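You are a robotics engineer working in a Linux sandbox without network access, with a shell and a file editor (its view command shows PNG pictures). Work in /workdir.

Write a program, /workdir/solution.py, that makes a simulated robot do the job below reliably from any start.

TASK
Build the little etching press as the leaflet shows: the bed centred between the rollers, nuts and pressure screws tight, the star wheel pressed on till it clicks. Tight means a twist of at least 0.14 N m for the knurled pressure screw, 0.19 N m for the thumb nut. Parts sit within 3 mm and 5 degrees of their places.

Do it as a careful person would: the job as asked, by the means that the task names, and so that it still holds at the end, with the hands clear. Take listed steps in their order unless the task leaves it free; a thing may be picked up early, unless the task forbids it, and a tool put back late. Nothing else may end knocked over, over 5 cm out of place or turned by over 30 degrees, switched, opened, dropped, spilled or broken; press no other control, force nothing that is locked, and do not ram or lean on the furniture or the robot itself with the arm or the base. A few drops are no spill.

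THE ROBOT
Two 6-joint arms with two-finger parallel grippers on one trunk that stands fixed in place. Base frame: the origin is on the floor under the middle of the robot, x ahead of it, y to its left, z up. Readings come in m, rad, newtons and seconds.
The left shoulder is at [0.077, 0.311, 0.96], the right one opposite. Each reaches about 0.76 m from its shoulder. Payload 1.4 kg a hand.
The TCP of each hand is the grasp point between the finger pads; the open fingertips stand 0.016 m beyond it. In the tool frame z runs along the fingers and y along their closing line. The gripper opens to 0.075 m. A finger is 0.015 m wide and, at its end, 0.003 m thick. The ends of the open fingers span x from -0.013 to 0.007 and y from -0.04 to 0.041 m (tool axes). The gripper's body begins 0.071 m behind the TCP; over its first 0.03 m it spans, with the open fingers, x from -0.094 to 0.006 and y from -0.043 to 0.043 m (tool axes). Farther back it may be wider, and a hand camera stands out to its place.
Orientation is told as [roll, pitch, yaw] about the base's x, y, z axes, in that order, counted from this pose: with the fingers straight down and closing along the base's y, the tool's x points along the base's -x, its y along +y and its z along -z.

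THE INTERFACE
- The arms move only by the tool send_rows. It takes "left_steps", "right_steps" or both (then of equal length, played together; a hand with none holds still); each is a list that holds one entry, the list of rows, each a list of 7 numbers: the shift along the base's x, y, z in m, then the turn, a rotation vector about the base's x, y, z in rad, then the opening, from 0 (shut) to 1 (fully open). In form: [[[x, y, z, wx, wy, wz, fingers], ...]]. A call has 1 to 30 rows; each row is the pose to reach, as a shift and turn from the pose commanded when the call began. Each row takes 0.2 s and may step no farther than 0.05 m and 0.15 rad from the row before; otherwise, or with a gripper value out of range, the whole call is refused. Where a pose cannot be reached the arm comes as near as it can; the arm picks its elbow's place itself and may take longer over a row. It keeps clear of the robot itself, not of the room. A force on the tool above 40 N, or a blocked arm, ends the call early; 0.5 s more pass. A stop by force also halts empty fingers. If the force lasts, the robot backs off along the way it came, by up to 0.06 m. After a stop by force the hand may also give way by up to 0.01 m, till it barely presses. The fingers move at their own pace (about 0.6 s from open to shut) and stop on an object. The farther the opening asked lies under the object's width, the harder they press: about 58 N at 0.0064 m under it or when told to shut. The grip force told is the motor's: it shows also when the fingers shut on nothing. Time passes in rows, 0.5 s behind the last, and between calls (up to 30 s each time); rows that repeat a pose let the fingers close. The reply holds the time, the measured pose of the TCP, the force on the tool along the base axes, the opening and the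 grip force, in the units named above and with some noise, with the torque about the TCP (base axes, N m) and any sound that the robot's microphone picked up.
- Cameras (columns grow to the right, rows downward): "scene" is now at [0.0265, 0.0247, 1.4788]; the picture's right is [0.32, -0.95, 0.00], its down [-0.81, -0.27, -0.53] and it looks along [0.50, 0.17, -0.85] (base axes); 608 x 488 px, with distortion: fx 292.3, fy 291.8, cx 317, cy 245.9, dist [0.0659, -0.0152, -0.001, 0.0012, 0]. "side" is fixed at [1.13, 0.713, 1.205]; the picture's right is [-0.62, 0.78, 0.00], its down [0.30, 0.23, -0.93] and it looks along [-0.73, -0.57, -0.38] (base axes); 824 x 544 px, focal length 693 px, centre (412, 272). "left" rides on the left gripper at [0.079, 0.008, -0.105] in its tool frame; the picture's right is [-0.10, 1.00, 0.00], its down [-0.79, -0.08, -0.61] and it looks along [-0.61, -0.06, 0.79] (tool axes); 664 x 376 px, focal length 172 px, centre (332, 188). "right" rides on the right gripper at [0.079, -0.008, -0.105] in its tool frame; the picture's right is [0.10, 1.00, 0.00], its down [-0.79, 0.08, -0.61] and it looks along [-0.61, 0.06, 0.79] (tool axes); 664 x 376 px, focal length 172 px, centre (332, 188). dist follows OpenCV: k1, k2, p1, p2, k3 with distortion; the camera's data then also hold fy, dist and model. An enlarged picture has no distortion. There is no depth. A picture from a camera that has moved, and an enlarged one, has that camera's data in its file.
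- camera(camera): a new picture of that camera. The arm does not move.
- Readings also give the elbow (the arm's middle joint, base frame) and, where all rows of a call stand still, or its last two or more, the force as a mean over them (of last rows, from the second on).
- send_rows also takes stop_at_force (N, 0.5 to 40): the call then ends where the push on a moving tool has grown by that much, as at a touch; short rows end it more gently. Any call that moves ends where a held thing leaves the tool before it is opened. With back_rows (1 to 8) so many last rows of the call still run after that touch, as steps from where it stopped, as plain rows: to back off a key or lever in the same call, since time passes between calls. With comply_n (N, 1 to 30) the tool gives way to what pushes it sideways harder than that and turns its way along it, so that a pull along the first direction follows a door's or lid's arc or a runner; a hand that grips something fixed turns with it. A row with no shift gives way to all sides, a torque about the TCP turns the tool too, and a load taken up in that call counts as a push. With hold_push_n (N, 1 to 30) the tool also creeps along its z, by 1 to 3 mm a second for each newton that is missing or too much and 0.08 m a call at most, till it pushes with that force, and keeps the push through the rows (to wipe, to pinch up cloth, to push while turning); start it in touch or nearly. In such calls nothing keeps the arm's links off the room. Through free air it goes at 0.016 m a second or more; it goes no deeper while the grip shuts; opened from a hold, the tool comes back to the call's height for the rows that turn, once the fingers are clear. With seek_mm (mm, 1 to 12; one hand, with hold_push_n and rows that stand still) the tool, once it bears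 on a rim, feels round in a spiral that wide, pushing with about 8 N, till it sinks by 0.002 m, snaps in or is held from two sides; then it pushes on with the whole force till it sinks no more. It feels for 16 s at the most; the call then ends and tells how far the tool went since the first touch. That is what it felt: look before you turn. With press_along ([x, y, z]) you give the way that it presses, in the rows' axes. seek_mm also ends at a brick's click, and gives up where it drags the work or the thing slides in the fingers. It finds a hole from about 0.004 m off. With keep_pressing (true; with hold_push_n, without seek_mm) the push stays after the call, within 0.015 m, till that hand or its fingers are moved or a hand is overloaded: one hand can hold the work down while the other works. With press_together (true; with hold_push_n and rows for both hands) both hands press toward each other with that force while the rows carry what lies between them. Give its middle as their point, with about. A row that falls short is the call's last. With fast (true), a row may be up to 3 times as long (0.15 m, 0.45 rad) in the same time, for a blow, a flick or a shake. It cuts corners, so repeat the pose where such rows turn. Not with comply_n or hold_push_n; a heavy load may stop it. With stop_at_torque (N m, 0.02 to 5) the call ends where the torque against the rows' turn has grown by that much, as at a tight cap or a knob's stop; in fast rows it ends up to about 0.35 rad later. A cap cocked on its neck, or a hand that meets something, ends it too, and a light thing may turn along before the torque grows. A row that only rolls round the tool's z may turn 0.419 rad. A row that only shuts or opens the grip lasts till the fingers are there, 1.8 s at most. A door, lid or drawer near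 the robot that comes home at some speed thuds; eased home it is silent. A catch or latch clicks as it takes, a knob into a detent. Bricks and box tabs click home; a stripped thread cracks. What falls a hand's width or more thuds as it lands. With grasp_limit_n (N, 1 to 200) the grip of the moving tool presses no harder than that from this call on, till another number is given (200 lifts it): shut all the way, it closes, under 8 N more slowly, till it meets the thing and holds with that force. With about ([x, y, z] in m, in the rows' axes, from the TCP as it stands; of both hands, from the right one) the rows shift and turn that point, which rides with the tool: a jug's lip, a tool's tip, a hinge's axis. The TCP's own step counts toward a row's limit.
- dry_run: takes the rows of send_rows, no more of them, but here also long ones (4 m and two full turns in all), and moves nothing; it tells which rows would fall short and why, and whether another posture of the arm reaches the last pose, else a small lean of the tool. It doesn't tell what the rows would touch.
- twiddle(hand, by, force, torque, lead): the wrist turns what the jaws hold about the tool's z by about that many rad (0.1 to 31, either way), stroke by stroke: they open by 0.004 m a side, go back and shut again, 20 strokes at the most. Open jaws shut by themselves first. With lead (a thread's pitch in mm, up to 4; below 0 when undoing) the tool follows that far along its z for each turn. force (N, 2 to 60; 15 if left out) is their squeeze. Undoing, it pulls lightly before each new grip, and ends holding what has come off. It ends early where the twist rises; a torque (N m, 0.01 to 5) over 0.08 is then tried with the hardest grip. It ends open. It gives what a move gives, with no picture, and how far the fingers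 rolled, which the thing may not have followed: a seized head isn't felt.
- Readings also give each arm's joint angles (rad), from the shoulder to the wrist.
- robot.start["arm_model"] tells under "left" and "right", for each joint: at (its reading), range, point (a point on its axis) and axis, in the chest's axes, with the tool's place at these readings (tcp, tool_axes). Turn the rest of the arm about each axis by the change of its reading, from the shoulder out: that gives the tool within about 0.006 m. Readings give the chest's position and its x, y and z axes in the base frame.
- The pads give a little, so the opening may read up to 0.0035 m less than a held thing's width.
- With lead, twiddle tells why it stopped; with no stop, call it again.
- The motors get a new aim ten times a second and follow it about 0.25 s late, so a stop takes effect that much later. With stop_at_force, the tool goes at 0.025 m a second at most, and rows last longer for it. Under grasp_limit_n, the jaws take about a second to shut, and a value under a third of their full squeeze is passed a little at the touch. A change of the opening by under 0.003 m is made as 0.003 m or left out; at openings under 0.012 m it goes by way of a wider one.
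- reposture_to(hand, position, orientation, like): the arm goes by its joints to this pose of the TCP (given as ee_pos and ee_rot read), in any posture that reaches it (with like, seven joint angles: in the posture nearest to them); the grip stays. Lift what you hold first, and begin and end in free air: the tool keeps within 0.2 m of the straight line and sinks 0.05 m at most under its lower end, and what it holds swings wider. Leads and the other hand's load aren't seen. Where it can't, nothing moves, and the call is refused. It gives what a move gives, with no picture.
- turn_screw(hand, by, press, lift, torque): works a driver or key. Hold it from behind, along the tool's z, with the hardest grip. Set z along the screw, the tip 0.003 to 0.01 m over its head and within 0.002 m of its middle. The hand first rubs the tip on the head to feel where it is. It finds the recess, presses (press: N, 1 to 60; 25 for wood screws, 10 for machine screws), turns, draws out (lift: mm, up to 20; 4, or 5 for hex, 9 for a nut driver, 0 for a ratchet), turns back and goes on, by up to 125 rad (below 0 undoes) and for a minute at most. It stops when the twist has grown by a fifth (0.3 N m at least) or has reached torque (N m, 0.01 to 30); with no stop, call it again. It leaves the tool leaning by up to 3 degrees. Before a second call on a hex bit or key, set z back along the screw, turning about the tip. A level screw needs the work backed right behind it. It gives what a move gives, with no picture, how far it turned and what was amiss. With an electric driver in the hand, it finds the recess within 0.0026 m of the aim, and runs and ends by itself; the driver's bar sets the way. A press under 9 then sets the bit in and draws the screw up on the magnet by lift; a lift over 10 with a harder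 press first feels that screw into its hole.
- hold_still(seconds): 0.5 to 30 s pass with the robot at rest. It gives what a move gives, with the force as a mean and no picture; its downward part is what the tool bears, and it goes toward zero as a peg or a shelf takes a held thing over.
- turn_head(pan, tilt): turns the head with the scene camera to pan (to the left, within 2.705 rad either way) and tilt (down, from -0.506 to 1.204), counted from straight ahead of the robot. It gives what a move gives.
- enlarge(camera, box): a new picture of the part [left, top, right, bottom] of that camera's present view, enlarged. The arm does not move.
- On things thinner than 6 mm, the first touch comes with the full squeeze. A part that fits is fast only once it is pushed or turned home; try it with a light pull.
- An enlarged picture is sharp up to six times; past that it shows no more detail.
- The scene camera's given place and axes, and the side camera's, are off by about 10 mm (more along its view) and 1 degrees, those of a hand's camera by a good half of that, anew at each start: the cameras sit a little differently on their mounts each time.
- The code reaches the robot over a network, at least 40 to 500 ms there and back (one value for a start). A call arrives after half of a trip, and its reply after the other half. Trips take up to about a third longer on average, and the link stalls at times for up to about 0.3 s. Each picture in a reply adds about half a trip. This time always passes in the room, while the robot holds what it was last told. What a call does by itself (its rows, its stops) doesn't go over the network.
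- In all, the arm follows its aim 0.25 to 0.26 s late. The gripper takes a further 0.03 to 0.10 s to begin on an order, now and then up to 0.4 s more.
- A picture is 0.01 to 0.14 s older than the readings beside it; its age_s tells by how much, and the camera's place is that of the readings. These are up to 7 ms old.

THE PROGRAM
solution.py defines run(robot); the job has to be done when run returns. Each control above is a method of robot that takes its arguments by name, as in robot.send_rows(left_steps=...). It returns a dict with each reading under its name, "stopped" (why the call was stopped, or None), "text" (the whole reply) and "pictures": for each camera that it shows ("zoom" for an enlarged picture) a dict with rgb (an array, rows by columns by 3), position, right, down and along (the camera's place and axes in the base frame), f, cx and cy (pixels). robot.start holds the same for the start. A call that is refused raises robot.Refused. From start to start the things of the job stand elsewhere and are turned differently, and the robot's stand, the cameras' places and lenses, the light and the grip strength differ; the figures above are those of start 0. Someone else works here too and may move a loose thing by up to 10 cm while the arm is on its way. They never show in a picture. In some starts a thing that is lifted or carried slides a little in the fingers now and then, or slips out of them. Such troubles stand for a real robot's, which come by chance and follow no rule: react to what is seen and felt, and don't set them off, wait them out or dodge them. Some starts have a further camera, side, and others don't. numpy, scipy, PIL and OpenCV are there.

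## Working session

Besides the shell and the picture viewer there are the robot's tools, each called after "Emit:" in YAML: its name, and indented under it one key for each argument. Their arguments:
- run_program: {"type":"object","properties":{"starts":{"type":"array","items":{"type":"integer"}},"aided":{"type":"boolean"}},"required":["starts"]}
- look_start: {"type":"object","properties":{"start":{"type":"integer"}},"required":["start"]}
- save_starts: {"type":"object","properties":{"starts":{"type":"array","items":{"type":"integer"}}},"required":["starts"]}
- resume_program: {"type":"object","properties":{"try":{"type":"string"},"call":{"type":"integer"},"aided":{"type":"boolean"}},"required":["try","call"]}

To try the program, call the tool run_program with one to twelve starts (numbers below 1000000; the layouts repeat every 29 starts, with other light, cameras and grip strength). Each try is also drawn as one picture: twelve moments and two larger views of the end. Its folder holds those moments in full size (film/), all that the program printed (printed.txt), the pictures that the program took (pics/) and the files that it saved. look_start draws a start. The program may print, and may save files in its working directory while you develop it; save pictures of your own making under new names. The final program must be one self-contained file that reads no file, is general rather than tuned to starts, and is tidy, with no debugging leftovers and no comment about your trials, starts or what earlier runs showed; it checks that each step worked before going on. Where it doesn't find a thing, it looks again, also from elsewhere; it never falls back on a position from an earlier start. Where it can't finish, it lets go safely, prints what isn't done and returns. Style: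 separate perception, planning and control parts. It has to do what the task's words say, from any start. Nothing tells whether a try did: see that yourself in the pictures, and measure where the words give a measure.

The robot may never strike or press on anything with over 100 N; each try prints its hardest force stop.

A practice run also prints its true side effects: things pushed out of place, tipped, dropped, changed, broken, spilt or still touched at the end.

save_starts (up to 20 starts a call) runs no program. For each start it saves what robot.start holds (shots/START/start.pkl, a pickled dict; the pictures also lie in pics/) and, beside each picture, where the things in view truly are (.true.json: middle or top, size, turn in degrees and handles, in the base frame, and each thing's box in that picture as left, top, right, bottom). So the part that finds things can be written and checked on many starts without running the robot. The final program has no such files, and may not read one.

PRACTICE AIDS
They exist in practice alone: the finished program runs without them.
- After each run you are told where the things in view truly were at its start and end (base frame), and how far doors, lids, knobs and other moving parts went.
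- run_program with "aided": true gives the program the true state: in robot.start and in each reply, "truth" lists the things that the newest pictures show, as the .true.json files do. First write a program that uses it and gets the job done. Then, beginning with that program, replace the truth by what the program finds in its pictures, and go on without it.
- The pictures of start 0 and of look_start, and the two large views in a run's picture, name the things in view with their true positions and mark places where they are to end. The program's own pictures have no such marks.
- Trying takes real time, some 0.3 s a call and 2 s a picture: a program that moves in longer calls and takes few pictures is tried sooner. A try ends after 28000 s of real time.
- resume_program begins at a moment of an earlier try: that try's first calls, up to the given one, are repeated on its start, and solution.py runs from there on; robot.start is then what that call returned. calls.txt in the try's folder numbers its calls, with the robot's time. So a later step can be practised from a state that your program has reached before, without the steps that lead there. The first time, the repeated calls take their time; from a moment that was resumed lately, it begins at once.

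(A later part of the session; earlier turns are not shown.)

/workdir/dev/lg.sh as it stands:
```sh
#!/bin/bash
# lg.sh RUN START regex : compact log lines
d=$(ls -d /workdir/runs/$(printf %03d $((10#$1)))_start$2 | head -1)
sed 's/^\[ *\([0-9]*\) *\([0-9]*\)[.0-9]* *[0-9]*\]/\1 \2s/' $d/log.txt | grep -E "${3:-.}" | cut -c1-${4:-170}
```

Emit:
run_program:
  starts: [134,135,136,137,138,139,140,141,142,143,144,145]

```text
start 134: the program ran to its end; ended at 460 s after 325 calls; force stops 0; side effects: none; picture: runs/053_start134/film.png
truly, at the start (base frame, m): press stand middle [0.536, 0.154, 0.825], turned -86.0 degrees; long drive roller middle [0.402, 0.478, 0.765], turned 9.0 degrees; short pressure roller middle [0.478, 0.489, 0.765], turned 170.0 degrees; press bed middle [0.463, 0.315, 0.751], turned -93.0 degrees; bearing block middle [0.362, 0.026, 0.754], turned 83.0 degrees; bridge middle [0.652, 0.377, 0.748], turned 137.0 degrees; bearing block middle [0.366, 0.085, 0.754], turned 84.0 degrees; bridge middle [0.717, 0.266, 0.748], turned 137.0 degrees; knurled pressure screw middle [0.609, -0.22, 0.768], turned -90.0 degrees; thumb nut middle [0.43, -0.12, 0.747], turned -101.0 degrees; thumb nut middle [0.51, -0.144, 0.747], turned -92.0 degrees; knurled pressure screw middle [0.609, -0.28, 0.768], turned -90.0 degrees; thumb nut middle [0.448, -0.203, 0.747], turned -59.0 degrees; thumb nut middle [0.363, -0.151, 0.747], turned -95.0 degrees; star wheel middle [0.678, -0.023, 0.754], turned -36.0 degrees; roller cradle middle [0.44, 0.49, 0.747], turned -91.0 degrees
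truly, at the end (base frame, m): press stand middle [0.536, 0.154, 0.825], turned -86.0 degrees; long drive roller middle [0.538, 0.141, 0.812], turned 4.0 degrees; short pressure roller middle [0.536, 0.154, 0.854], turned 4.0 degrees; press bed middle [0.535, 0.153, 0.841], turned -86.0 degrees; bearing block middle [0.532, 0.213, 0.874], turned 93.0 degrees; bridge middle [0.532, 0.212, 0.898], turned 94.0 degrees; bearing block middle [0.541, 0.095, 0.874], turned 94.0 degrees; bridge middle [0.777, 0.273, 0.748], turned 152.0 degrees; knurled pressure screw middle [0.609, -0.22, 0.768], turned -90.0 degrees; thumb nut middle [0.43, -0.12, 0.747], turned -101.0 degrees; thumb nut middle [0.51, -0.144, 0.747], turned -92.0 degrees; knurled pressure screw middle [0.609, -0.28, 0.768], turned -90.0 degrees; thumb nut middle [0.448, -0.203, 0.747], turned -59.0 degrees; thumb nut middle [0.363, -0.151, 0.747], turned -95.0 degrees; star wheel middle [0.678, -0.023, 0.754], turned -36.0 degrees; roller cradle middle [0.439, 0.489, 0.747], turned -91.0 degrees
trouble: the fingers missed the bridge
trouble: the bridge does not lie as it seemed to
trouble: no hand can bring a bridge to its place

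start 135: the program ran to its end; ended at 1919 s after 1060 calls; force stops 0; side effects: none; picture: runs/053_start135/film.png
truly, at the start (base frame, m): press stand middle [0.52, 0.098, 0.825], turned -89.0 degrees; long drive roller middle [0.405, 0.445, 0.765], turned 6.0 degrees; short pressure roller middle [0.482, 0.451, 0.765], turned 166.0 degrees; press bed middle [0.427, 0.236, 0.751], turned -89.0 degrees; bearing block middle [0.374, -0.083, 0.754], turned -49.0 degrees; bridge middle [0.643, 0.306, 0.748], turned -12.0 degrees; bearing block middle [0.514, -0.32, 0.754], turned 173.0 degrees; bridge middle [0.612, 0.544, 0.748], turned -34.0 degrees; knurled pressure screw middle [0.641, -0.25, 0.768], turned -107.0 degrees; thumb nut middle [0.389, -0.197, 0.747], turned -33.0 degrees; thumb nut middle [0.398, -0.13, 0.747], turned -93.0 degrees; knurled pressure screw middle [0.623, -0.308, 0.768], turned -107.0 degrees; thumb nut middle [0.373, -0.279, 0.747], turned -97.0 degrees; thumb nut middle [0.453, -0.292, 0.747], turned -75.0 degrees; star wheel middle [0.548, -0.099, 0.754], turned 105.0 degrees; roller cradle middle [0.444, 0.454, 0.747], turned -95.0 degrees
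truly, at the end (base frame, m): press stand middle [0.52, 0.095, 0.825], turned -91.0 degrees; long drive roller middle [0.52, 0.085, 0.812], turned -1.0 degrees; short pressure roller middle [0.52, 0.095, 0.854], turned -1.0 degrees; press bed middle [0.52, 0.095, 0.841], turned -91.0 degrees; bearing block middle [0.52, 0.154, 0.874], turned -90.0 degrees; bridge middle [0.519, 0.036, 0.898], turned 89.0 degrees; bearing block middle [0.52, 0.037, 0.874], turned 89.0 degrees; bridge middle [0.52, 0.155, 0.898], turned -90.0 degrees; knurled pressure screw middle [0.52, 0.155, 0.914], turned -59.0 degrees; thumb nut middle [0.563, 0.036, 0.909], turned 15.0 degrees; thumb nut middle [0.564, 0.154, 0.909], turned -35.0 degrees; knurled pressure screw middle [0.519, 0.036, 0.914], turned -54.0 degrees; thumb nut middle [0.475, 0.036, 0.909], turned -93.0 degrees; thumb nut middle [0.476, 0.154, 0.909], turned -67.0 degrees; star wheel middle [0.519, 0.011, 0.812], turned -1.0 degrees; roller cradle middle [0.444, 0.454, 0.747], turned -95.0 degrees
the press is built

start 136: the program ran to its end; ended at 1704 s after 1039 calls; force stops 0; side effects: none; picture: runs/053_start136/film.png
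truly, at the start (base frame, m): press stand middle [0.421, 0.146, 0.825], turned -89.0 degrees; long drive roller middle [0.29, 0.453, 0.765], turned -2.0 degrees; short pressure roller middle [0.367, 0.448, 0.765], turned 158.0 degrees; press bed middle [0.404, 0.3, 0.751], turned -89.0 degrees; bearing block middle [0.693, -0.208, 0.754], turned 144.0 degrees; bridge middle [0.592, 0.6, 0.748], turned -162.0 degrees; bearing block middle [0.539, -0.086, 0.754], turned 90.0 degrees; bridge middle [0.604, 0.182, 0.748], turned 66.0 degrees; knurled pressure screw middle [0.457, -0.206, 0.768], turned -79.0 degrees; thumb nut middle [0.263, -0.11, 0.747], turned -99.0 degrees; thumb nut middle [0.372, -0.165, 0.747], turned 73.0 degrees; knurled pressure screw middle [0.469, -0.264, 0.768], turned -79.0 degrees; thumb nut middle [0.309, -0.25, 0.747], turned -116.0 degrees; thumb nut middle [0.273, -0.196, 0.747], turned -108.0 degrees; star wheel middle [0.395, -0.043, 0.754], turned -54.0 degrees; screw holder middle [0.463, -0.235, 0.75], turned -79.0 degrees
truly, at the end (base frame, m): press stand middle [0.421, 0.146, 0.825], turned -89.0 degrees; long drive roller middle [0.421, 0.135, 0.812], turned 1.0 degrees; short pressure roller middle [0.421, 0.146, 0.854], turned -179.0 degrees; press bed middle [0.421, 0.146, 0.841], turned 91.0 degrees; bearing block middle [0.42, 0.205, 0.874], turned -89.0 degrees; bridge middle [0.423, 0.086, 0.898], turned 91.0 degrees; bearing block middle [0.422, 0.087, 0.874], turned 91.0 degrees; bridge middle [0.42, 0.204, 0.898], turned 91.0 degrees; knurled pressure screw middle [0.423, 0.086, 0.914], turned -17.0 degrees; thumb nut middle [0.464, 0.206, 0.909], turned -7.0 degrees; thumb nut middle [0.376, 0.204, 0.909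], turned 146.0 degrees; knurled pressure screw middle [0.42, 0.204, 0.914], turned -29.0 degrees; thumb nut middle [0.378, 0.086, 0.909], turned -170.0 degrees; thumb nut middle [0.466, 0.088, 0.909], turned -10.0 degrees; star wheel middle [0.422, 0.062, 0.812], turned 1.0 degrees; roller cradle middle [0.329, 0.457, 0.747], turned -103.0 degrees
the press is built

start 137: the program ran to its end; ended at 689 s after 393 calls; force stops 0; side effects: none; picture: runs/053_start137/film.png
truly, at the start (base frame, m): press stand middle [0.548, 0.043, 0.825], turned -86.0 degrees; long drive roller middle [0.466, 0.344, 0.765], turned -6.0 degrees; short pressure roller middle [0.542, 0.335, 0.765], turned 155.0 degrees; press bed middle [0.543, 0.19, 0.751], turned -86.0 degrees; bearing block middle [0.495, -0.411, 0.754], turned -115.0 degrees; bridge middle [0.535, 0.517, 0.748], turned 135.0 degrees; bearing block middle [0.394, 0.137, 0.754], turned 37.0 degrees; bridge middle [0.728, 0.064, 0.748], turned 170.0 degrees; knurled pressure screw middle [0.696, -0.281, 0.768], turned -88.0 degrees; thumb nut middle [0.395, -0.208, 0.747], turned -52.0 degrees; thumb nut middle [0.444, -0.225, 0.747], turned -83.0 degrees; knurled pressure screw middle [0.698, -0.341, 0.768], turned -88.0 degrees; thumb nut middle [0.413, -0.354, 0.747], turned 29.0 degrees; thumb nut middle [0.483, -0.362, 0.747], turned 51.0 degrees; star wheel middle [0.642, -0.143, 0.754], turned -26.0 degrees; roller cradle middle [0.506, 0.345, 0.747], turned -106.0 degrees
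truly, at the end (base frame, m): press stand middle [0.547, 0.053, 0.825], turned -86.0 degrees; long drive roller middle [0.548, 0.043, 0.812], turned 4.0 degrees; short pressure roller middle [0.547, 0.053, 0.854], turned 4.0 degrees; press bed middle [0.547, 0.053, 0.841], turned -87.0 degrees; bearing block middle [0.551, -0.006, 0.874], turned -87.0 degrees; bridge middle [0.544, 0.112, 0.898], turned 93.0 degrees; bearing block middle [0.544, 0.112, 0.874], turned 94.0 degrees; bridge middle [0.679, 0.059, 0.751], turned -173.0 degrees; knurled pressure screw middle [0.696, -0.281, 0.768], turned -88.0 degrees; thumb nut middle [0.395, -0.208, 0.747], turned -52.0 degrees; thumb nut middle [0.444, -0.225, 0.747], turned -83.0 degrees; knurled pressure screw middle [0.698, -0.341, 0.768], turned -88.0 degrees; thumb nut middle [0.413, -0.354, 0.747], turned 29.0 degrees; thumb nut middle [0.483, -0.362, 0.747], turned 51.0 degrees; star wheel middle [0.642, -0.143, 0.754], turned -26.0 degrees; roller cradle middle [0.505, 0.346, 0.747], turned -106.0 degrees
trouble: the left arm was stopped on its way: stopped in row 5 (left hand): the held thing left the tool; the commanded pose is now the measured one
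trouble: no hand can bring a bridge to its place
trouble: no hand can bring a bridge to its place
trouble: no hand can bring a bridge to its place

start 138: the program ran to its end; ended at 2283 s after 1049 calls; force stops 0; side effects: none; picture: runs/053_start138/film.png
truly, at the start (base frame, m): press stand middle [0.497, 0.091, 0.825], turned -84.0 degrees; long drive roller middle [0.417, 0.406, 0.765], turned 46.0 degrees; short pressure roller middle [0.472, 0.459, 0.765], turned -154.0 degrees; press bed middle [0.472, 0.26, 0.751], turned -90.0 degrees; bearing block middle [0.651, 0.092, 0.754], turned 98.0 degrees; bridge middle [0.595, 0.368, 0.748], turned -61.0 degrees; bearing block middle [0.331, 0.161, 0.754], turned 164.0 degrees; bridge middle [0.665, 0.289, 0.748], turned -83.0 degrees; knurled pressure screw middle [0.52, -0.27, 0.768], turned -57.0 degrees; thumb nut middle [0.354, -0.186, 0.747], turned -75.0 degrees; thumb nut middle [0.343, -0.107, 0.747], turned -74.0 degrees; knurled pressure screw middle [0.553, -0.32, 0.768], turned -57.0 degrees; thumb nut middle [0.328, -0.29, 0.747], turned -108.0 degrees; thumb nut middle [0.429, -0.311, 0.747], turned -112.0 degrees; star wheel middle [0.569, -0.136, 0.754], turned -41.0 degrees; roller cradle middle [0.441, 0.437, 0.747], turned -55.0 degrees
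truly, at the end (base frame, m): press stand middle [0.497, 0.091, 0.825], turned -84.0 degrees; long drive roller middle [0.498, 0.081, 0.812], turned 5.0 degrees; short pressure roller middle [0.497, 0.093, 0.854], turned 6.0 degrees; press bed middle [0.497, 0.092, 0.841], turned -85.0 degrees; bearing block middle [0.502, 0.033, 0.874], turned 96.0 degrees; bridge middle [0.492, 0.15, 0.898], turned -84.0 degrees; bearing block middle [0.491, 0.15, 0.874], turned 96.0 degrees; bridge middle [0.502, 0.031, 0.898], turned -85.0 degrees; knurled pressure screw middle [0.492, 0.15, 0.914], turned -2.0 degrees; thumb nut middle [0.546, 0.037, 0.909], turned -23.0 degrees; thumb nut middle [0.535, 0.154, 0.909], turned -1.0 degrees; knurled pressure screw middle [0.502, 0.031, 0.914], turned -2.0 degrees; thumb nut middle [0.459, 0.028, 0.909], turned -150.0 degrees; thumb nut middle [0.447, 0.146, 0.909], turned -81.0 degrees; star wheel middle [0.505, 0.007, 0.812], turned -175.0 degrees; roller cradle middle [0.441, 0.437, 0.747], turned -55.0 degrees
trouble: the bearing block is not where it was
the press is built

start 139: the program ran to its end; ended at 888 s after 545 calls; force stops 0; side effects: none; picture: runs/053_start139/film.png
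truly, at the start (base frame, m): press stand middle [0.52, 0.131, 0.825], turned -88.0 degrees; long drive roller middle [0.427, 0.497, 0.765], turned 10.0 degrees; short pressure roller middle [0.503, 0.508, 0.765], turned 171.0 degrees; press bed middle [0.604, 0.311, 0.751], turned -88.0 degrees; bearing block middle [0.384, 0.0, 0.754], turned -39.0 degrees; bridge middle [0.621, 0.613, 0.748], turned 41.0 degrees; bearing block middle [0.514, 0.025, 0.754], turned -96.0 degrees; bridge middle [0.611, 0.449, 0.748], turned -97.0 degrees; knurled pressure screw middle [0.605, -0.223, 0.768], turned -101.0 degrees; thumb nut middle [0.438, -0.064, 0.747], turned 168.0 degrees; thumb nut middle [0.427, -0.165, 0.747], turned -54.0 degrees; knurled pressure screw middle [0.594, -0.282, 0.768], turned -101.0 degrees; thumb nut middle [0.443, -0.279, 0.747], turned -123.0 degrees; thumb nut middle [0.509, -0.258, 0.747], turned -108.0 degrees; star wheel middle [0.635, -0.09, 0.754], turned -62.0 degrees; roller cradle middle [0.465, 0.508, 0.747], turned -90.0 degrees
truly, at the end (base frame, m): press stand middle [0.515, 0.162, 0.825], turned -97.0 degrees; long drive roller middle [0.513, 0.149, 0.812], turned -7.0 degrees; short pressure roller middle [0.514, 0.161, 0.854], turned -7.0 degrees; press bed middle [0.515, 0.163, 0.841], turned -97.0 degrees; bearing block middle [0.521, 0.22, 0.874], turned -97.0 degrees; bridge middle [0.621, 0.613, 0.748], turned 41.0 degrees; bearing block middle [0.477, -0.216, 0.751], turned -1.0 degrees; bridge middle [0.611, 0.449, 0.748], turned -97.0 degrees; knurled pressure screw middle [0.605, -0.223, 0.768], turned -101.0 degrees; thumb nut middle [0.438, -0.064, 0.747], turned 168.0 degrees; thumb nut middle [0.427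, -0.165, 0.747], turned -54.0 degrees; knurled pressure screw middle [0.594, -0.282, 0.768], turned -101.0 degrees; thumb nut middle [0.443, -0.279, 0.747], turned -123.0 degrees; thumb nut middle [0.509, -0.258, 0.747], turned -108.0 degrees; star wheel middle [0.635, -0.09, 0.754], turned -62.0 degrees; screw holder middle [0.6, -0.253, 0.75], turned -101.0 degrees
trouble: the bearing block is not in the hand
trouble: no hand gets at the bearing block
trouble: no hand can bring a bearing block to its place

start 140: the program ran to its end; ended at 1637 s after 994 calls; force stops 0; side effects: none; picture: runs/053_start140/film.png
truly, at the start (base frame, m): press stand middle [0.429, 0.033, 0.825], turned -96.0 degrees; long drive roller middle [0.363, 0.347, 0.765], turned 31.0 degrees; short pressure roller middle [0.43, 0.386, 0.765], turned -168.0 degrees; press bed middle [0.479, 0.19, 0.751], turned -90.0 degrees; bearing block middle [0.513, -0.397, 0.754], turned -109.0 degrees; bridge middle [0.635, 0.364, 0.748], turned 92.0 degrees; bearing block middle [0.357, -0.197, 0.754], turned -180.0 degrees; bridge middle [0.668, 0.204, 0.748], turned 26.0 degrees; knurled pressure screw middle [0.611, -0.315, 0.768], turned -81.0 degrees; thumb nut middle [0.412, -0.132, 0.747], turned -76.0 degrees; thumb nut middle [0.494, -0.247, 0.747], turned -84.0 degrees; knurled pressure screw middle [0.62, -0.374, 0.768], turned -81.0 degrees; thumb nut middle [0.427, -0.194, 0.747], turned 5.0 degrees; thumb nut middle [0.365, -0.277, 0.747], turned -111.0 degrees; star wheel middle [0.621, -0.159, 0.754], turned -49.0 degrees; roller cradle middle [0.394, 0.372, 0.747], turned -69.0 degrees
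truly, at the end (base frame, m): press stand middle [0.428, 0.033, 0.825], turned -96.0 degrees; long drive roller middle [0.427, 0.023, 0.812], turned -6.0 degrees; short pressure roller middle [0.428, 0.033, 0.854], turned 173.0 degrees; press bed middle [0.427, 0.035, 0.841], turned -96.0 degrees; bearing block middle [0.434, 0.092, 0.874], turned -96.0 degrees; bridge middle [0.435, 0.092, 0.898], turned 83.0 degrees; bearing block middle [0.422, -0.025, 0.874], turned 84.0 degrees; bridge middle [0.422, -0.026, 0.898], turned 84.0 degrees; knurled pressure screw middle [0.422, -0.026, 0.914], turned -29.0 degrees; thumb nut middle [0.478, 0.087, 0.909], turned -37.0 degrees; thumb nut middle [0.39, 0.096, 0.909], turned -93.0 degrees; knurled pressure screw middle [0.435, 0.092, 0.914], turned -7.0 degrees; thumb nut middle [0.378, -0.021, 0.909], turned 5.0 degrees; thumb nut middle [0.466, -0.03, 0.909], turned -101.0 degrees; star wheel middle [0.419, -0.05, 0.812], turned 174.0 degrees; roller cradle middle [0.393, 0.372, 0.747], turned -69.0 degrees
the press is built

start 141: the program ran to its end; ended at 2177 s after 1082 calls; force stops 0; side effects: none; picture: runs/053_start141/film.png
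truly, at the start (base frame, m): press stand middle [0.568, 0.048, 0.825], turned -95.0 degrees; long drive roller middle [0.51, 0.383, 0.765], turned 40.0 degrees; short pressure roller middle [0.57, 0.432, 0.765], turned -159.0 degrees; press bed middle [0.52, 0.21, 0.751], turned -90.0 degrees; bearing block middle [0.616, -0.224, 0.754], turned 61.0 degrees; bridge middle [0.402, 0.385, 0.748], turned 159.0 degrees; bearing block middle [0.369, -0.184, 0.754], turned -3.0 degrees; bridge middle [0.7, 0.241, 0.748], turned -27.0 degrees; knurled pressure screw middle [0.701, -0.199, 0.768], turned -89.0 degrees; thumb nut middle [0.428, -0.25, 0.747], turned -178.0 degrees; thumb nut middle [0.54, -0.289, 0.747], turned -119.0 degrees; knurled pressure screw middle [0.702, -0.259, 0.768], turned -89.0 degrees; thumb nut middle [0.398, -0.324, 0.747], turned -97.0 degrees; thumb nut middle [0.539, -0.339, 0.747], turned -70.0 degrees; star wheel middle [0.501, -0.143, 0.754], turned -87.0 degrees; roller cradle middle [0.537, 0.413, 0.747], turned -60.0 degrees
truly, at the end (base frame, m): press stand middle [0.568, 0.048, 0.825], turned -95.0 degrees; long drive roller middle [0.567, 0.037, 0.812], turned 174.0 degrees; short pressure roller middle [0.568, 0.049, 0.854], turned -6.0 degrees; press bed middle [0.566, 0.048, 0.841], turned -96.0 degrees; bearing block middle [0.574, 0.107, 0.874], turned -95.0 degrees; bridge middle [0.573, 0.107, 0.898], turned 85.0 degrees; bearing block middle [0.562, -0.011, 0.874], turned -95.0 degrees; bridge middle [0.562, -0.011, 0.898], turned -96.0 degrees; knurled pressure screw middle [0.573, 0.107, 0.914], turned -65.0 degrees; thumb nut middle [0.618, 0.102, 0.909], turned -135.0 degrees; thumb nut middle [0.519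, -0.007, 0.909], turned -123.0 degrees; knurled pressure screw middle [0.562, -0.011, 0.914], turned -43.0 degrees; thumb nut middle [0.606, -0.015, 0.909], turned -71.0 degrees; thumb nut middle [0.53, 0.111, 0.909], turned -72.0 degrees; star wheel middle [0.56, -0.036, 0.812], turned 174.0 degrees; roller cradle middle [0.537, 0.413, 0.747], turned -60.0 degrees
the press is built

start 142: the program ran to its end; ended at 2219 s after 1141 calls; force stops 0; side effects: none; picture: runs/053_start142/film.png
truly, at the start (base frame, m): press stand middle [0.59, 0.076, 0.825], turned -93.0 degrees; long drive roller middle [0.506, 0.417, 0.765], turned -9.0 degrees; short pressure roller middle [0.581, 0.403, 0.765], turned 151.0 degrees; press bed middle [0.525, 0.254, 0.751], turned -96.0 degrees; bearing block middle [0.435, 0.143, 0.754], turned 117.0 degrees; bridge middle [0.746, 0.326, 0.748], turned -102.0 degrees; bearing block middle [0.541, -0.299, 0.754], turned 111.0 degrees; bridge middle [0.371, 0.327, 0.748], turned 176.0 degrees; knurled pressure screw middle [0.598, -0.268, 0.768], turned -87.0 degrees; thumb nut middle [0.368, -0.185, 0.747], turned -101.0 degrees; thumb nut middle [0.473, -0.089, 0.747], turned -103.0 degrees; knurled pressure screw middle [0.6, -0.328, 0.768], turned -87.0 degrees; thumb nut middle [0.385, -0.298, 0.747], turned 84.0 degrees; thumb nut middle [0.472, -0.289, 0.747], turned -68.0 degrees; star wheel middle [0.602, -0.113, 0.754], turned -41.0 degrees; roller cradle middle [0.545, 0.416, 0.747], turned -110.0 degrees
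truly, at the end (base frame, m): press stand middle [0.59, 0.076, 0.825], turned -93.0 degrees; long drive roller middle [0.589, 0.065, 0.812], turned -3.0 degrees; short pressure roller middle [0.59, 0.076, 0.854], turned -3.0 degrees; press bed middle [0.59, 0.076, 0.841], turned -93.0 degrees; bearing block middle [0.592, 0.135, 0.874], turned 87.0 degrees; bridge middle [0.587, 0.017, 0.898], turned -92.0 degrees; bearing block middle [0.586, 0.017, 0.874], turned 87.0 degrees; bridge middle [0.593, 0.135, 0.898], turned 88.0 degrees; knurled pressure screw middle [0.587, 0.017, 0.914], turned -45.0 degrees; thumb nut middle [0.637, 0.132, 0.909], turned -55.0 degrees; thumb nut middle [0.63, 0.014, 0.909], turned -85.0 degrees; knurled pressure screw middle [0.593, 0.135, 0.914], turned -63.0 degrees; thumb nut middle [0.543, 0.019, 0.909], turned 53.0 degrees; thumb nut middle [0.549, 0.137, 0.909], turned -49.0 degrees; star wheel middle [0.585, -0.008, 0.812], turned -3.0 degrees; roller cradle middle [0.545, 0.416, 0.747], turned -109.0 degrees
trouble: the bed is not where it was
trouble: the left arm was stopped on its way: stopped in row 16 (left hand): the held thing left the tool; the commanded pose is now the measured one
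the press is built

start 143: the program ran to its end; ended at 1101 s after 666 calls; force stops 0; side effects: none; picture: runs/053_start143/film.png
truly, at the start (base frame, m): press stand middle [0.519, 0.198, 0.825], turned -96.0 degrees; long drive roller middle [0.448, 0.529, 0.765], turned -4.0 degrees; short pressure roller middle [0.524, 0.522, 0.765], turned 157.0 degrees; press bed middle [0.513, 0.372, 0.751], turned -90.0 degrees; bearing block middle [0.354, 0.258, 0.754], turned -73.0 degrees; bridge middle [0.668, 0.624, 0.748], turned 143.0 degrees; bearing block middle [0.633, 0.001, 0.754], turned -88.0 degrees; bridge middle [0.701, 0.422, 0.748], turned 69.0 degrees; knurled pressure screw middle [0.566, -0.177, 0.768], turned -118.0 degrees; thumb nut middle [0.314, 0.025, 0.747], turned -82.0 degrees; thumb nut middle [0.453, -0.137, 0.747], turned -98.0 degrees; knurled pressure screw middle [0.537, -0.23, 0.768], turned -118.0 degrees; thumb nut middle [0.386, -0.156, 0.747], turned -79.0 degrees; thumb nut middle [0.319, -0.134, 0.747], turned -106.0 degrees; star wheel middle [0.455, 0.009, 0.754], turned -57.0 degrees; roller cradle middle [0.487, 0.531, 0.747], turned -104.0 degrees
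truly, at the end (base frame, m): 
trouble: the left arm was stopped on its way: stopped in row 6 (left hand): the held thing left the tool; the commanded pose is now the measured one
trouble: the thumb nut is not where it was
trouble: no hand can bring a thumb nut to its place
trouble: no hand can bring a thumb nut to its place
trouble: no hand can bring a thumb nut to its place

start 144: the program ran to its end; ended at 1721 s after 1033 calls; force stops 0; side effects: none; picture: runs/053_start144/film.png
truly, at the start (base frame, m): press stand middle [0.43, 0.147, 0.825], turned 94.0 degrees; long drive roller middle [0.414, 0.457, 0.765], turned 4.0 degrees; short pressure roller middle [0.491, 0.46, 0.765], turned 165.0 degrees; press bed middle [0.518, 0.3, 0.751], turned -94.0 degrees; bearing block middle [0.432, -0.001, 0.754], turned -37.0 degrees; bridge middle [0.667, 0.257, 0.748], turned 172.0 degrees; bearing block middle [0.53, -0.301, 0.754], turned -163.0 degrees; bridge middle [0.621, 0.459, 0.748], turned -28.0 degrees; knurled pressure screw middle [0.65, -0.188, 0.768], turned -57.0 degrees; thumb nut middle [0.43, -0.097, 0.747], turned 23.0 degrees; thumb nut middle [0.472, -0.179, 0.747], turned -84.0 degrees; knurled pressure screw middle [0.683, -0.239, 0.768], turned -57.0 degrees; thumb nut middle [0.389, -0.246, 0.747], turned -91.0 degrees; thumb nut middle [0.346, -0.114, 0.747], turned -108.0 degrees; star wheel middle [0.577, -0.05, 0.754], turned -31.0 degrees; roller cradle middle [0.453, 0.464, 0.747], turned -96.0 degrees
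truly, at the end (base frame, m): press stand middle [0.43, 0.147, 0.825], turned 94.0 degrees; long drive roller middle [0.431, 0.136, 0.812], turned -176.0 degrees; short pressure roller middle [0.43, 0.148, 0.854], turned 4.0 degrees; press bed middle [0.43, 0.148, 0.841], turned -86.0 degrees; bearing block middle [0.435, 0.088, 0.874], turned -86.0 degrees; bridge middle [0.435, 0.087, 0.898], turned 94.0 degrees; bearing block middle [0.426, 0.206, 0.874], turned -86.0 degrees; bridge middle [0.426, 0.205, 0.898], turned -86.0 degrees; knurled pressure screw middle [0.426, 0.205, 0.914], turned -12.0 degrees; thumb nut middle [0.479, 0.091, 0.909], turned 63.0 degrees; thumb nut middle [0.382, 0.202, 0.909], turned -32.0 degrees; knurled pressure screw middle [0.435, 0.087, 0.914], turned 6.0 degrees; thumb nut middle [0.391, 0.085, 0.909], turned -79.0 degrees; thumb nut middle [0.47, 0.209, 0.909], turned -42.0 degrees; star wheel middle [0.436, 0.063, 0.812], turned -176.0 degrees; roller cradle middle [0.452, 0.464, 0.747], turned -96.0 degrees
trouble: the bed is not where it was
the press is built

start 145: the program ran to its end; ended at 1840 s after 1054 calls; force stops 0; side effects: none; picture: runs/053_start145/film.png
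truly, at the start (base frame, m): press stand middle [0.424, 0.134, 0.825], turned 95.0 degrees; long drive roller middle [0.345, 0.425, 0.765], turned 6.0 degrees; short pressure roller middle [0.422, 0.432, 0.765], turned 167.0 degrees; press bed middle [0.495, 0.295, 0.751], turned -90.0 degrees; bearing block middle [0.317, -0.131, 0.754], turned -45.0 degrees; bridge middle [0.649, 0.407, 0.748], turned -15.0 degrees; bearing block middle [0.497, -0.239, 0.754], turned -16.0 degrees; bridge middle [0.523, 0.562, 0.748], turned 83.0 degrees; knurled pressure screw middle [0.611, -0.203, 0.768], turned -98.0 degrees; thumb nut middle [0.389, -0.128, 0.747], turned -110.0 degrees; thumb nut middle [0.37, -0.072, 0.747], turned -68.0 degrees; knurled pressure screw middle [0.603, -0.263, 0.768], turned -98.0 degrees; thumb nut middle [0.426, -0.184, 0.747], turned -81.0 degrees; thumb nut middle [0.439, -0.259, 0.747], turned -118.0 degrees; star wheel middle [0.511, -0.046, 0.754], turned -39.0 degrees; roller cradle middle [0.384, 0.435, 0.747], turned -94.0 degrees
truly, at the end (base frame, m): press stand middle [0.424, 0.134, 0.825], turned 95.0 degrees; long drive roller middle [0.424, 0.123, 0.812], turned 5.0 degrees; short pressure roller middle [0.423, 0.134, 0.854], turned -175.0 degrees; press bed middle [0.424, 0.135, 0.841], turned -85.0 degrees; bearing block middle [0.419, 0.193, 0.874], turned -85.0 degrees; bridge middle [0.428, 0.075, 0.898], turned -85.0 degrees; bearing block middle [0.429, 0.075, 0.874], turned -85.0 degrees; bridge middle [0.419, 0.193, 0.898], turned 96.0 degrees; knurled pressure screw middle [0.428, 0.075, 0.914], turned -43.0 degrees; thumb nut middle [0.472, 0.079, 0.909], turned -60.0 degrees; thumb nut middle [0.463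, 0.196, 0.909], turned -34.0 degrees; knurled pressure screw middle [0.419, 0.193, 0.914], turned -31.0 degrees; thumb nut middle [0.385, 0.071, 0.909], turned -74.0 degrees; thumb nut middle [0.375, 0.189, 0.909], turned -126.0 degrees; star wheel middle [0.43, 0.05, 0.812], turned 5.0 degrees; roller cradle middle [0.383, 0.435, 0.747], turned -94.0 degrees
trouble: the star wheel is not where it was
the press is built
```

```bash
cd /workdir; dev/lg.sh 53 134 . 190 | awk '$1>=270' | grep -v "^[0-9]* [0-9]*s track" | head -70
```

```text
270 384s close 122 left bridge 0.83 n433 f566 [0.2, -0.1, 0.2, -8.0, -14.6, -4.2]
270 384s bring ease 1.020
273 388s close 124 left bridge 0.79 n321 f417 [-0.3, -0.0, 0.1, -8.6, -0.3, -2.6]
273 388s close 125 left  0.72 n324 f417 [0.4, -0.7, -0.2, -3.0, 0.9, -1.5]
273 388s line [-6.9, -1.1, 0.3, 2.4, 24.5, -5.0]
277 394s   -> [-0.1, -0.4, 0.1, 2.9, -10.7, -0.8]
278 394s close 126 left bridge 0.80 n279 f384 [0.3, -0.1, -0.1, -8.3, -1.5, -2.8]
278 394s close 127 left  0.75 n655 f384 [0.5, 1.1, 0.2, 2.5, -1.2, 2.3]
278 394s line [-0.0, -1.2, -0.4, 0.7, -10.9, -3.2]
281 399s   -> [-0.2, -0.4, -0.5, 7.0, -10.6, -0.8]
282 401s dip [-0.5, -0.1, 19.2, 9.3, -1.5, 0.1] [-1.4, -0.1, 0.9]
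283 402s coax 0 7.728 [2.1, 0.0, 0.6]
284 404s lower 0.003 [-1.4, 1.1, 1.3, 3.9, 6.3, 0.2] [-0.3, 0.7, 0.3]
285 406s press 0 [-1.5, -0.1, 0.9, 5.5, 3.4, -1.4] [-1.5, 0.4, 2.0]
290 409s close 129 left bridge 0.90 n349 f402 [-0.6, -0.2, 0.5, 3.4, -3.1, -2.0]
290 409s seated [-0.6, -0.2, 0.5, 3.4, -3.1, -2.0]
290 409s DONE bridge [0.0, 59.0]
290 409s SNAPSHOT 6 call 290
290 409s TRANSFER bridge left 0.498 makeshift [0.64, 0.32] tilt 54.000
292 416s lying 130 left bridge r0 0.93 e273 f405 [719.7, 268.6, 740.6] 46.7
293 418s take 0.022 [-6.4, -0.6, -0.4, 4.2, -19.8, 1.3] [-0.4, -0.1, 1.2]
294 418s close 131 left bridge 0.88 n805 f574 [-0.0, 0.5, -0.0, -2.7, -7.7, -3.6]
299 425s take 0.000 [-1.0, -0.2, -1.0, -2.8, 3.6, 3.5] [-1.4, -0.9, 0.0]
300 425s close 132 left bridge 0.75 n783 f635 [0.6, 0.8, 0.8, -0.4, -9.1, -9.9]
301 427s take 0.000 [-0.6, -0.2, -0.6, -13.4, 1.8, -0.4] [-0.9, 0.6, 0.1]
302 428s width 0.000 [-1.4, -0.1, 0.2]
302 428s MISHAP the fingers missed the bridge 
302 428s SNAPSHOT mishap302 call 302
310 436s lying 134 scene screw holder r0 0.94 e100 f1404 [613.0, -247.0, 740.0] 90.0
310 436s TRANSFER bridge left 0.501 makeshift [0.64, 0.32] tilt 54.000
312 445s lying 135 left bridge r0 0.28 e-79 f419 [759.1, 265.7, 744.2] 56.0
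312 445s lying 136 left bridge r0 0.57 e50 f419 [766.8, 254.2, 741.3] 60.3
312 445s lying 137 left bridge r0 0.45 e-1 f419 [757.8, 246.7, 742.7] 61.0
312 445s lying 138 left bridge r0 0.54 e41 f419 [765.0, 253.7, 741.8] 61.4
312 445s lying 139 left bridge r0 0.26 e-92 f419 [745.2, 260.8, 746.6] 50.4
312 445s lying 140 left bridge r0 0.56 e50 f419 [766.1, 253.7, 741.5] 61.0
312 445s lying 141 left bridge r0 0.20 e-125 f419 [727.5, 264.2, 748.7] 37.7
312 445s lying 142 left bridge r0 0.83 e155 f419 [776.9, 275.2, 741.9] 62.1
312 445s MISHAP the bridge does not lie as it seemed to 
312 445s SNAPSHOT mishap312 call 312
320 454s lying 144 scene screw holder r0 0.95 e101 f1404 [613.0, -247.1, 740.0] 90.0
320 454s MISHAP no hand can bring a bridge to its place 
320 454s SNAPSHOT mishap320 call 320
325 454s lying 146 scene screw holder r0 0.95 e101 f1404 [613.0, -247.1, 740.1] 90.1
325 454s MISHAP no hand can bring a bridge to its place 
325 454s SNAPSHOT mishap325 call 325
325 454s ABORT
```

```bash
cd /workdir; cat src/i_plans.py
```

```text
# ======================================================================================
# Planning: where to look from, how to hold a part and where to put it down
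# ======================================================================================
def tool_axes(yaw, tilt, roll=0.0):
    return rot_z(yaw) @ rot_y(-tilt) @ rot_x(roll) @ FINGERS_DOWN


def parked(chain):
    """A posture beside the work, out of the other arm's way and out of the head's sight."""
    s = side_of(chain.hand)
    return chain.joints(pose(tool_axes(s * 55 * DEG, 15 * DEG), (0.22, s * 0.52, 1.03)))


def viewpoints(chain, mount, room, target, ranges, lowest):
    """All postures of a coarse grid from which the hand's camera has the target between the open fingers."""
    yaw, tilt, roll, away = (a.ravel() for a in np.meshgrid(np.arange(-80, 81, 16) * DEG, np.arange(0, 71, 10) * DEG,
                                                           np.arange(-30, 31, 15) * DEG, ranges))
    axes = tool_axes(chain.bearing(target) + yaw, tilt, roll)
    places = target - away[:, None] * (axes @ unit([-0.25, 0, 1])) - axes @ mount[:3, 3]
    q = chain.joints(pose(axes, places))
    q = q[(chain.margin(q) > 0.15) & (places[:, 2] > lowest)]
    if not len(q):
        return q
    beside, under = room.clearance(chain, q, hand_balls(chain.hand, FULL_OPENING) + [0, 0, 0, 0.02])
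    return q[(beside > 0.025) & (under > 0.03)]


def lookout(bench, chain, mount, target):
    """A posture from which the hand's camera has a steep and free view of a point on the table, or None."""
    q = viewpoints(chain, mount, bench.room(), target, (0.22, 0.28, 0.35), bench.table + 0.08)
    if not len(q):
        return None
    sights = (chain.tool(q) @ mount)[:, :3, 3] - target
    free = bench.room().gap(target + sights[:, None] * np.linspace(0.1, 0.8, 20)[:, None], 0.0)
    worth = sights[:, 2] / np.linalg.norm(sights, axis=1) + 15 * free
    return q[worth.argmax()] if free[worth.argmax()] > 0 else None


def varied(postures, start, count):
    """Some of the postures that differ most, in an order that makes for short ways from the start."""
    spans = np.linalg.norm(postures[:, None] - postures, axis=2)
    chosen = [int(spans.mean(1).argmin())]
    while len(chosen) < min(count, len(postures)):
        chosen.append(int(spans[chosen].min(0).argmax()))
    tours = ([start] + [postures[k] for k in order] for order in itertools.permutations(chosen))
    return min(tours, key=lambda tour: np.abs(np.diff(tour, axis=0)).max(1).sum())[1:]


class Seat:
    """A part's place in the stand's frame, and the straight way there along the part's own z.

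    way: how far out (mm) that way begins, where the part may first touch, and where the fit gets close.
    slack: the shifts (mm) and turns (degrees), in the stand's axes, that may stay when it sets out.
    fall: how far it may be left to slide down by itself where the hand can't follow."""

    def __init__(self, kind, at, way, slack, fall=0):
        self.kind, self.at, self.slack, self.out = kind, at, slack, at[:3, 2]
        self.upright = self.out[2] > 0.5
        self.hover, self.entry, self.throat, self.fall = np.r_[way, fall] / 1000


ROLLER_SLACK = (0.7, 0.6, 2), (0.8, 20, 0.6)
THREAD_SLACK = (0.4, 0.4, 1.5), (1.2, 1.2, 20)
BED_SEAT = Seat(BED, mm(0, 0, 89.7), (88, 60, 59), ((1, 0.5, 2), (1.5, 0.8, 0.35)))
LEFT_SCREW, RIGHT_SCREW = (Seat(SCREW, mm(0, y, 148.3), (27, 17.7, 17), THREAD_SLACK) for y in (59, -59))
LEAFLET = (
    [Seat(DRIVE_ROLLER, mm(0, 0, 71.7), (97, 86, 77), ROLLER_SLACK, fall=12)],
    [BED_SEAT],
    [Seat(PRESSURE_ROLLER, mm(0, 0, 113.6), (55, 44, 35), ROLLER_SLACK)],
    [Seat(BLOCK, mm(0, y, 119.5), (40, 30.2, 24.5), ((0.6, 0.6, 2), (2, 2, 2))) for y in (59, -59)],
    [Seat(BRIDGE, mm(0, y, 150), (32, 20, 19.3), ((0.45, 0.45, 1.5), (2, 1, 0.5))) for y in (59, -59)],
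    [Seat(NUT, mm(44, y, 161.8), (20, 9, 8), THREAD_SLACK) for y in (59, -59)],
    [Seat(NUT, mm(-44, y, 161.8), (20, 9, 8), THREAD_SLACK) for y in (59, -59)],
    [LEFT_SCREW],
    [RIGHT_SCREW],
    [Seat(WHEEL, mm(0, -70, 71.7) @ UPRIGHT, (32, 20.3, 19.5), ((0.5, 1.5, 0.5), (1.5, 20, 1.5)))])
SEATS_OF = {kind: [seat for seats in LEAFLET for seat in seats if seat.kind is kind] for kind in PARTS}
SMALL_PARTS = BLOCK, BRIDGE, NUT, WHEEL
PICK_HOVER, TURN_HOVER = 0.04, 0.022
PICK_SPARE, RELEASE_SPARE, TURN_SPARE = 0.016, 0.008, 0.012
FEASIBLE, BLIND_EASE = 0.15, 0.25
BRACE_POINT, FINGERTIP = np.array([0, 0.066, 0.048]), np.array([0.001, 0, 0.0145])


def alike_grasps(kind, grasps):
    """Tool poses in the part's frame: a row for each way to hold it, a column for each turn that is alike."""
    return kind.alike[None] @ grasps[:, None]


def resting_ease(room, chain, at, grasps, opening):
    """How easily a hand takes a part from a pose on the table, or leaves it there, by each of the grasps."""
    tools = moved(at, max(room.table - at[2, 3], 0) * EZ) @ grasps
    eases = room.ease(chain, tools, opening, PICK_HOVER * EZ)
    good = eases > BLIND_EASE
    if good.any():
        eases[good] = np.where(room.blinds(tools[good]), BLIND_EASE + 0.1 * eases[good], eases[good])
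    return eases


def seating_ease(bench, chain, seat, grasps):
    out = bench.stand[:3, :3] @ seat.out
    return bench.room().ease(chain, moved(bench.stand @ seat.at, out * seat.fall) @ grasps,
                             seat.kind.width + RELEASE_SPARE, out * (seat.hover - seat.fall))


def easiest_seat(bench, arm, seats):
    """Of the seats the one to which an arm most easily brings what it holds, or None."""
    eases = {seat: seating_ease(bench, arm.chain, seat, seat.kind.alike @ inverse(arm.grip)).max()
             for seat in seats if seat.kind is arm.held.kind}
    return max((seat for seat in eases if eases[seat] > FEASIBLE), key=eases.get, default=None)


def seating_turn(bench, chain, seat, grip):
    """Of the turns in which a held part may sit the easiest, or None; for a thread, with room to turn it on."""
    kind, grasps = seat.kind, seat.kind.alike @ inverse(grip)
    reach = np.clip(chain.margin(chain.joints(bench.stand @ seat.at @ grasps)), 0, 0.2)
    eases = seating_ease(bench, chain, seat, grasps)
    eases += 0.1 * reach * (eases > 0)
    if kind in (NUT, SCREW):
        eases = eases * (1 + np.min([np.roll(eases, k) for k in range(1, 5)], 0))
    log('bring ease', float(eases.max()))
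    return kind.alike[middling(eases)] if eases.any() else None


def merits(grasps):
    """Of two ways to hold a part, that near its middle and with the more upright fingers is the better."""
    off = np.linalg.norm(apply(grasps, PINCH[None])[:, 0, :2], axis=1)
    return 1 - 6 * (off - off.min()) - 0.3 * np.abs(np.arccos(-grasps[:, 2, 2]) - 15 * DEG)


def jointly(*eases):
    least = np.min(eases, 0)
    return (least > FEASIBLE) * (least + 0.2 * np.mean(eases, 0))


def middling(eases):
    """The index of the best of a ring of values; of equal ones, that with the best neighbours."""
    around = sum(np.roll(eases, k) / (1 + abs(k)) for k in range(-4, 5))
    return int((eases + 0.02 * around).argmax())


class Transfer:
    """One hand takes a thing by a grasp, and brings it to a seat or else to a spot on the table."""

    def __init__(self, worth, hand, thing, grasp, seat=None, spot=None, makeshift=False):
        self.worth, self.hand, self.thing, self.grasp = worth, hand, thing, grasp
        self.seat, self.spot, self.makeshift = seat, spot, makeshift
        self.opening = holds(thing)[makeshift][2]


def best_of(transfers):
    return max((t for t in transfers if t.worth > 0), key=lambda t: t.worth, default=None)


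def direct_transfer(bench, chains, seats):
    """The easiest way to fill one of the seats without putting the part down between, or None."""
    kind, options = seats[0].kind, []
    grasps = alike_grasps(kind, kind.grasps)
    for hand, chain in chains.items():
        puts = [seating_ease(bench, chain, seat, grasps).max(1) for seat in seats]
        for thing in bench.loose(kind) if np.max(puts) > FEASIBLE else ():
            take = resting_ease(bench.room(), chain, thing.at, grasps, kind.width + PICK_SPARE)
            for seat, put in zip(seats, puts):
                worth = jointly(take.max(1), put) * merits(kind.grasps)
                k = worth.argmax()
                options.append(Transfer(worth[k], hand, thing, grasps[k, middling(take[k])], seat))
    return best_of(options)


def regrasp(bench, chains, thing, at):
    """The easiest way to take hold of a fitted part that is at a pose, or None."""
    kind, options = thing.kind, []
    grasps = alike_grasps(kind, kind.grasps)
    for hand, chain in chains.items():
        take = resting_ease(bench.room([thing]), chain, at, grasps, kind.width + PICK_SPARE)
        worth = jointly(take.max(1)) * merits(kind.grasps)
        k = worth.argmax()
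        options.append(Transfer(worth[k], hand, thing, grasps[k, middling(take[k])]))
    return best_of(options)


def free_spots(bench, thing, rest, count=24, inset=0.01):
    """Poses, well spread over the ground that the kit covers, in which the thing would rest clear of all else."""
    kind, room = thing.kind, bench.room([thing])
    grid = np.array([(x, y, bench.table) for x in np.arange(0.2, 0.66, 0.02) for y in np.arange(-0.4, 0.6, 0.02)])
    grid = grid[(bench.depths(grid) > inset) & (room.gap(grid[:, None], min(kind.radius, 0.035)) > 0.025)]
    chosen = [int(np.linalg.norm(grid - [0.36, bench.stand[1, 3], bench.table], axis=1).argmin())] if len(grid) else []
    while 0 < len(chosen) < min(count, len(grid)):
        chosen.append(int(np.linalg.norm(grid[:, None] - grid[chosen], axis=2).min(1).argmax()))
    balls, yaws = solid_balls(kind.solids), np.arange(0, rest.yaws.max() + 0.01, 30 * DEG)
    spots = [spot for place in grid[chosen] for spot in rest.poses(place, yaws)]
    return [spot for spot in spots if room.gap(apply(spot, balls[:, :3]), balls[:, 3]) > 0.015]


def aside_spot(bench, chain, thing, grasp, width):
    """The spot at which a hand most easily leaves what it holds; for want of a better, where that came from."""
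    spots, room = [thing.at] + free_spots(bench, thing, thing.kind.on_table), bench.room()
    eases = [resting_ease(room, chain, spot, thing.kind.alike @ grasp, width + RELEASE_SPARE).max() for spot in spots]
    eases[0] *= 0.01 if thing.kind is SCREW else 1
    return spots[int(np.argmax(eases))]


def best_few(worths, count=10):
    order = np.argsort(-worths)
    good = order[worths[order] > 0]
    return good[::max(1, len(good) // count)] if len(good) > 3 * count else good[:count]


def holds(thing):
    """The ways to take a part from the table: whether only makeshift, the grasps, and the fingers' opening."""
    kind, others = thing.kind, FALLEN_GRASPS if thing.fallen else MAKESHIFT_GRASPS
    return [(False, kind.grasps, kind.width + PICK_SPARE)] + ([(True, *others[kind])] if kind in others else [])


def staging_transfer(bench, chains, seats, things=None, later=None):
    """A way to move a part to where, on the bench as it is later, some hand can take it for a seat; or None."""
    kind, options, later = seats[0].kind, [], later or bench
    proper, finals = alike_grasps(kind, kind.grasps), {}
    for chain in chains.values():
        put = np.max([seating_ease(later, chain, seat, proper).max(1) for seat in seats], 0)
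        rows = best_few(jointly(put) * merits(kind.grasps))
        if len(rows):
            finals[chain] = proper[rows], put[rows], merits(kind.grasps)[rows]

    def promise(thing, spot):
        room, opening = later.room([thing]), kind.width + PICK_SPARE
        return max(((jointly(resting_ease(room, chain, spot, grasps, opening).max(1), put) * merit).max()
                    for chain, (grasps, put, merit) in finals.items()), default=0)

    ways = sorted(((*way, thing) for thing in things or bench.loose(kind) for way in holds(thing)), key=lambda w: w[0])
    for (makeshift, singles, opening, thing), hand in itertools.product(ways, HANDS):
        if makeshift and best_of(options) and best_of(options).worth > 0.5:
            break
        room, grasps = bench.room([thing]), alike_grasps(kind, singles)
        take = resting_ease(room, chains[hand], thing.at, grasps, opening)
        rows = best_few(jointly(take.max(1)) * merits(singles))
        for spot in free_spots(bench, thing, kind.on_table) if len(rows) else ():
            leave = resting_ease(room, chains[hand], spot, grasps[rows], opening).max(1)
            worth = jointly(take[rows].max(1), leave) * merits(singles)[rows] * (0.6 if makeshift else 1)
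            if worth.max() > 0:
                k = rows[worth.argmax()]
                worth = worth.max() * promise(thing, spot) * (1 - 0.3 * apart(spot, thing.at)[0])
                options.append(Transfer(worth, hand, thing, grasps[k, middling(take[k])], None, spot, makeshift))
    return best_of(options)


def righting_transfer(bench, chains, seats):
    """A way to turn a fallen part most of the way up or, failing that, to bring it nearer to a hand; or None."""
    kind, options = seats[0].kind, []
    fallen = [thing for thing in bench.loose(kind) if thing.fallen]
    for angle, lift in ((112, 0), (78, 0), (64, 0), (50, 0), (64, 12), (50, 12), (0, 0)):
        for thing, chain in itertools.product(fallen, chains.values()):
            (singles, opening), room = FALLEN_GRASPS[kind], bench.room([thing])
            grasps, way = alike_grasps(kind, singles), kind.on_table.turn - thing.rest.turn
            turn = thing.rest.turn + unit(way) * min(angle * DEG, norm(way))
            take = resting_ease(room, chain, thing.at, grasps, opening)
            rows = np.flatnonzero(take.max(1) > FEASIBLE)
            landing = Rest(kind.mesh, kind.spot, turn / DEG, range(360), lift)
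            for spot in free_spots(bench, thing, landing, 12, 0.04) if len(rows) else ():
                worth = jointly(take[rows].max(1), resting_ease(room, chain, spot, grasps[rows], opening).max(1))
                worth *= 1 - 2 * abs(norm((spot[:3, 3] - chain.shoulder)[:2]) - 0.35)
                k = rows[worth.argmax()]
                options.append(Transfer(worth.max(), chain.hand, thing, grasps[k, middling(take[k])], None, spot, True))
        if best_of(options):
            log('righting', angle)
            break
    return best_of(options)


def foreseen(bench, kind, stand):
    """The bench as it will be, with the stand at a pose, when it is a kind's turn."""
    earlier = PARTS[:PARTS.index(kind)]
    fitted = [Thing(other, seat.at, True) for other in earlier for seat in SEATS_OF[other]]
    return Sketch(bench, stand, [t for t in bench.things if t.kind not in earlier] + fitted)


def taking_ease(room, chains, thing):
    return max(resting_ease(room, chain, thing.at, alike_grasps(thing.kind, singles), opening).max()
               for chain in chains.values() for _, singles, opening in holds(thing))


def hemmed_in(bench, chains, thing):
    """Whether it is the press that keeps the hands from a loose part."""
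    free = taking_ease(bench.room([thing, STAND] + bench.fitted()), chains, thing)
    return taking_ease(bench.room([thing]), chains, thing) < min(0.7 * free, 0.35)


def roomier_stand(bench, chains, thing):
    """The nearest pose to either side in which the stand lets a hand at a loose part."""
    balls, others = solid_balls(STAND.solids), bench.room([STAND] + bench.fitted())
    stands = [bench.stand @ shift(y=y / 100) for y in range(-10, 11) if abs(y) > 1]
    stands = [bench.stand] + [at for at in stands if others.gap(apply(at, balls[:, :3]), balls[:, 3]) > 0.003]
    eases = [taking_ease(Sketch(bench, at, bench.things).room([thing]), chains, thing) for at in stands]
    return stands[int(np.argmax(np.minimum(eases, 0.45) - apart(np.array(stands), bench.stand)[0]))]


def relay_transfer(bench, chains, seats):
    """For the left screw, which only the left hand can reach: the right hand stands it in the right bridge."""
    return direct_transfer(bench, chains, [RIGHT_SCREW]) if seats == [LEFT_SCREW] else None


def next_transfer(bench, chains, seats):
    """The plainest way to get a part for one of the seats on its way, or None."""
    plans = direct_transfer, relay_transfer, staging_transfer, righting_transfer
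    return next(filter(None, (plan(bench, chains, seats) for plan in plans)), None)


def clearing_transfer(bench, chains, seats):
    """A way to move another small part that keeps the hands from the one that is wanted, or None."""
    wanted = bench.loose(seats[0].kind)
    others = [other for kind in SMALL_PARTS for other in bench.loose(kind) if other not in wanted]
    others.sort(key=lambda other: min(apart(other.at, thing.at)[0] for thing in wanted) - other.kind.radius)
    if not next_transfer(Sketch(bench, bench.stand, [t for t in bench.things if t not in others[:2]]), chains, seats):
        return None
    kind = others[0].kind
    return staging_transfer(bench, chains, SEATS_OF[kind], others[:1], foreseen(bench, kind, bench.stand))


def heading(tool):
    """The direction, seen from above, in which the fingers of a leaning hand point."""
    return math.atan2(-tool[0, 1], tool[1, 1])


class Stroke:
    """The swing of a hand about an upright thread: a grasp, and the headings from which and to which it goes."""
    STEP = 5 * DEG

    def __init__(self, bench, chain, thing, at, drop, grasps):
        self.hand, self.worth = chain.hand, 0.0
        yaws = chain.bearing(at[:3, 3]) + np.arange(-22, 23) * self.STEP
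        tools = pose(rot_z(yaws), at[:3, 3] - drop * EZ)[None] @ grasps[:, None]
        eases = bench.room([thing]).ease(chain, tools, thing.kind.width + TURN_SPARE, drop * EZ, 0.0025)
        hovers = chain.margin(chain.joints(moved(tools, (drop + TURN_HOVER) * EZ))) > 0.1
        for grasp, ease, hover in zip(grasps, eases, hovers):
            for least in (0.8, 0.65, 0.5, 0.35, 0.2):
                edges = np.flatnonzero(np.diff(np.r_[0, ease > least, 0]))
                for first, after in edges.reshape(-1, 2):
                    worth = (after - 1 - first) * self.STEP * least * hover[(first + after - 1) // 2]
                    if worth > self.worth:
                        self.worth, self.grasp, self.begin, self.end = worth, grasp, yaws[after - 1], yaws[first]

    def tools(self, at, yaws, deeper=0.0):
        return pose(rot_z(yaws), at[:3, 3]) @ shift(deeper) @ self.grasp


def swing(begin, end, step):
    """Angles from begin to end, no more than step apart, easing in and out."""
    count = int(abs(end - begin) / step) + 2
    speeds = np.minimum(np.minimum(np.arange(1, count + 1), np.arange(count, 0, -1)) / 2, 1)
    return begin + (end - begin) * np.cumsum(speeds) / speeds.sum()


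def brace(bench, chain):
    """The tool pose in which the shut fingers best bear against the hand's own side of the stand, or None."""
    yaw, tilt, spin = (a.ravel() * DEG for a in np.meshgrid(np.arange(-90, 1, 10), np.arange(20, 81, 10),
                                                            np.arange(-90, 91, 30)))
    side = side_of(chain.hand)
    axes, out = tool_axes(side * yaw, tilt) @ rot_z(spin), side * bench.stand[:3, 1]
    tools = bench.stand @ pose(axes, BRACE_POINT * [1, side, 1] - axes @ FINGERTIP)
    worth = bench.room().ease(chain, moved(tools, 0.009 * out), 0.0, 0.03 * out) * (0.2 - tools[:, :3, 2] @ out)
    return tools[worth.argmax()] if worth.max() > 0.03 else None
```

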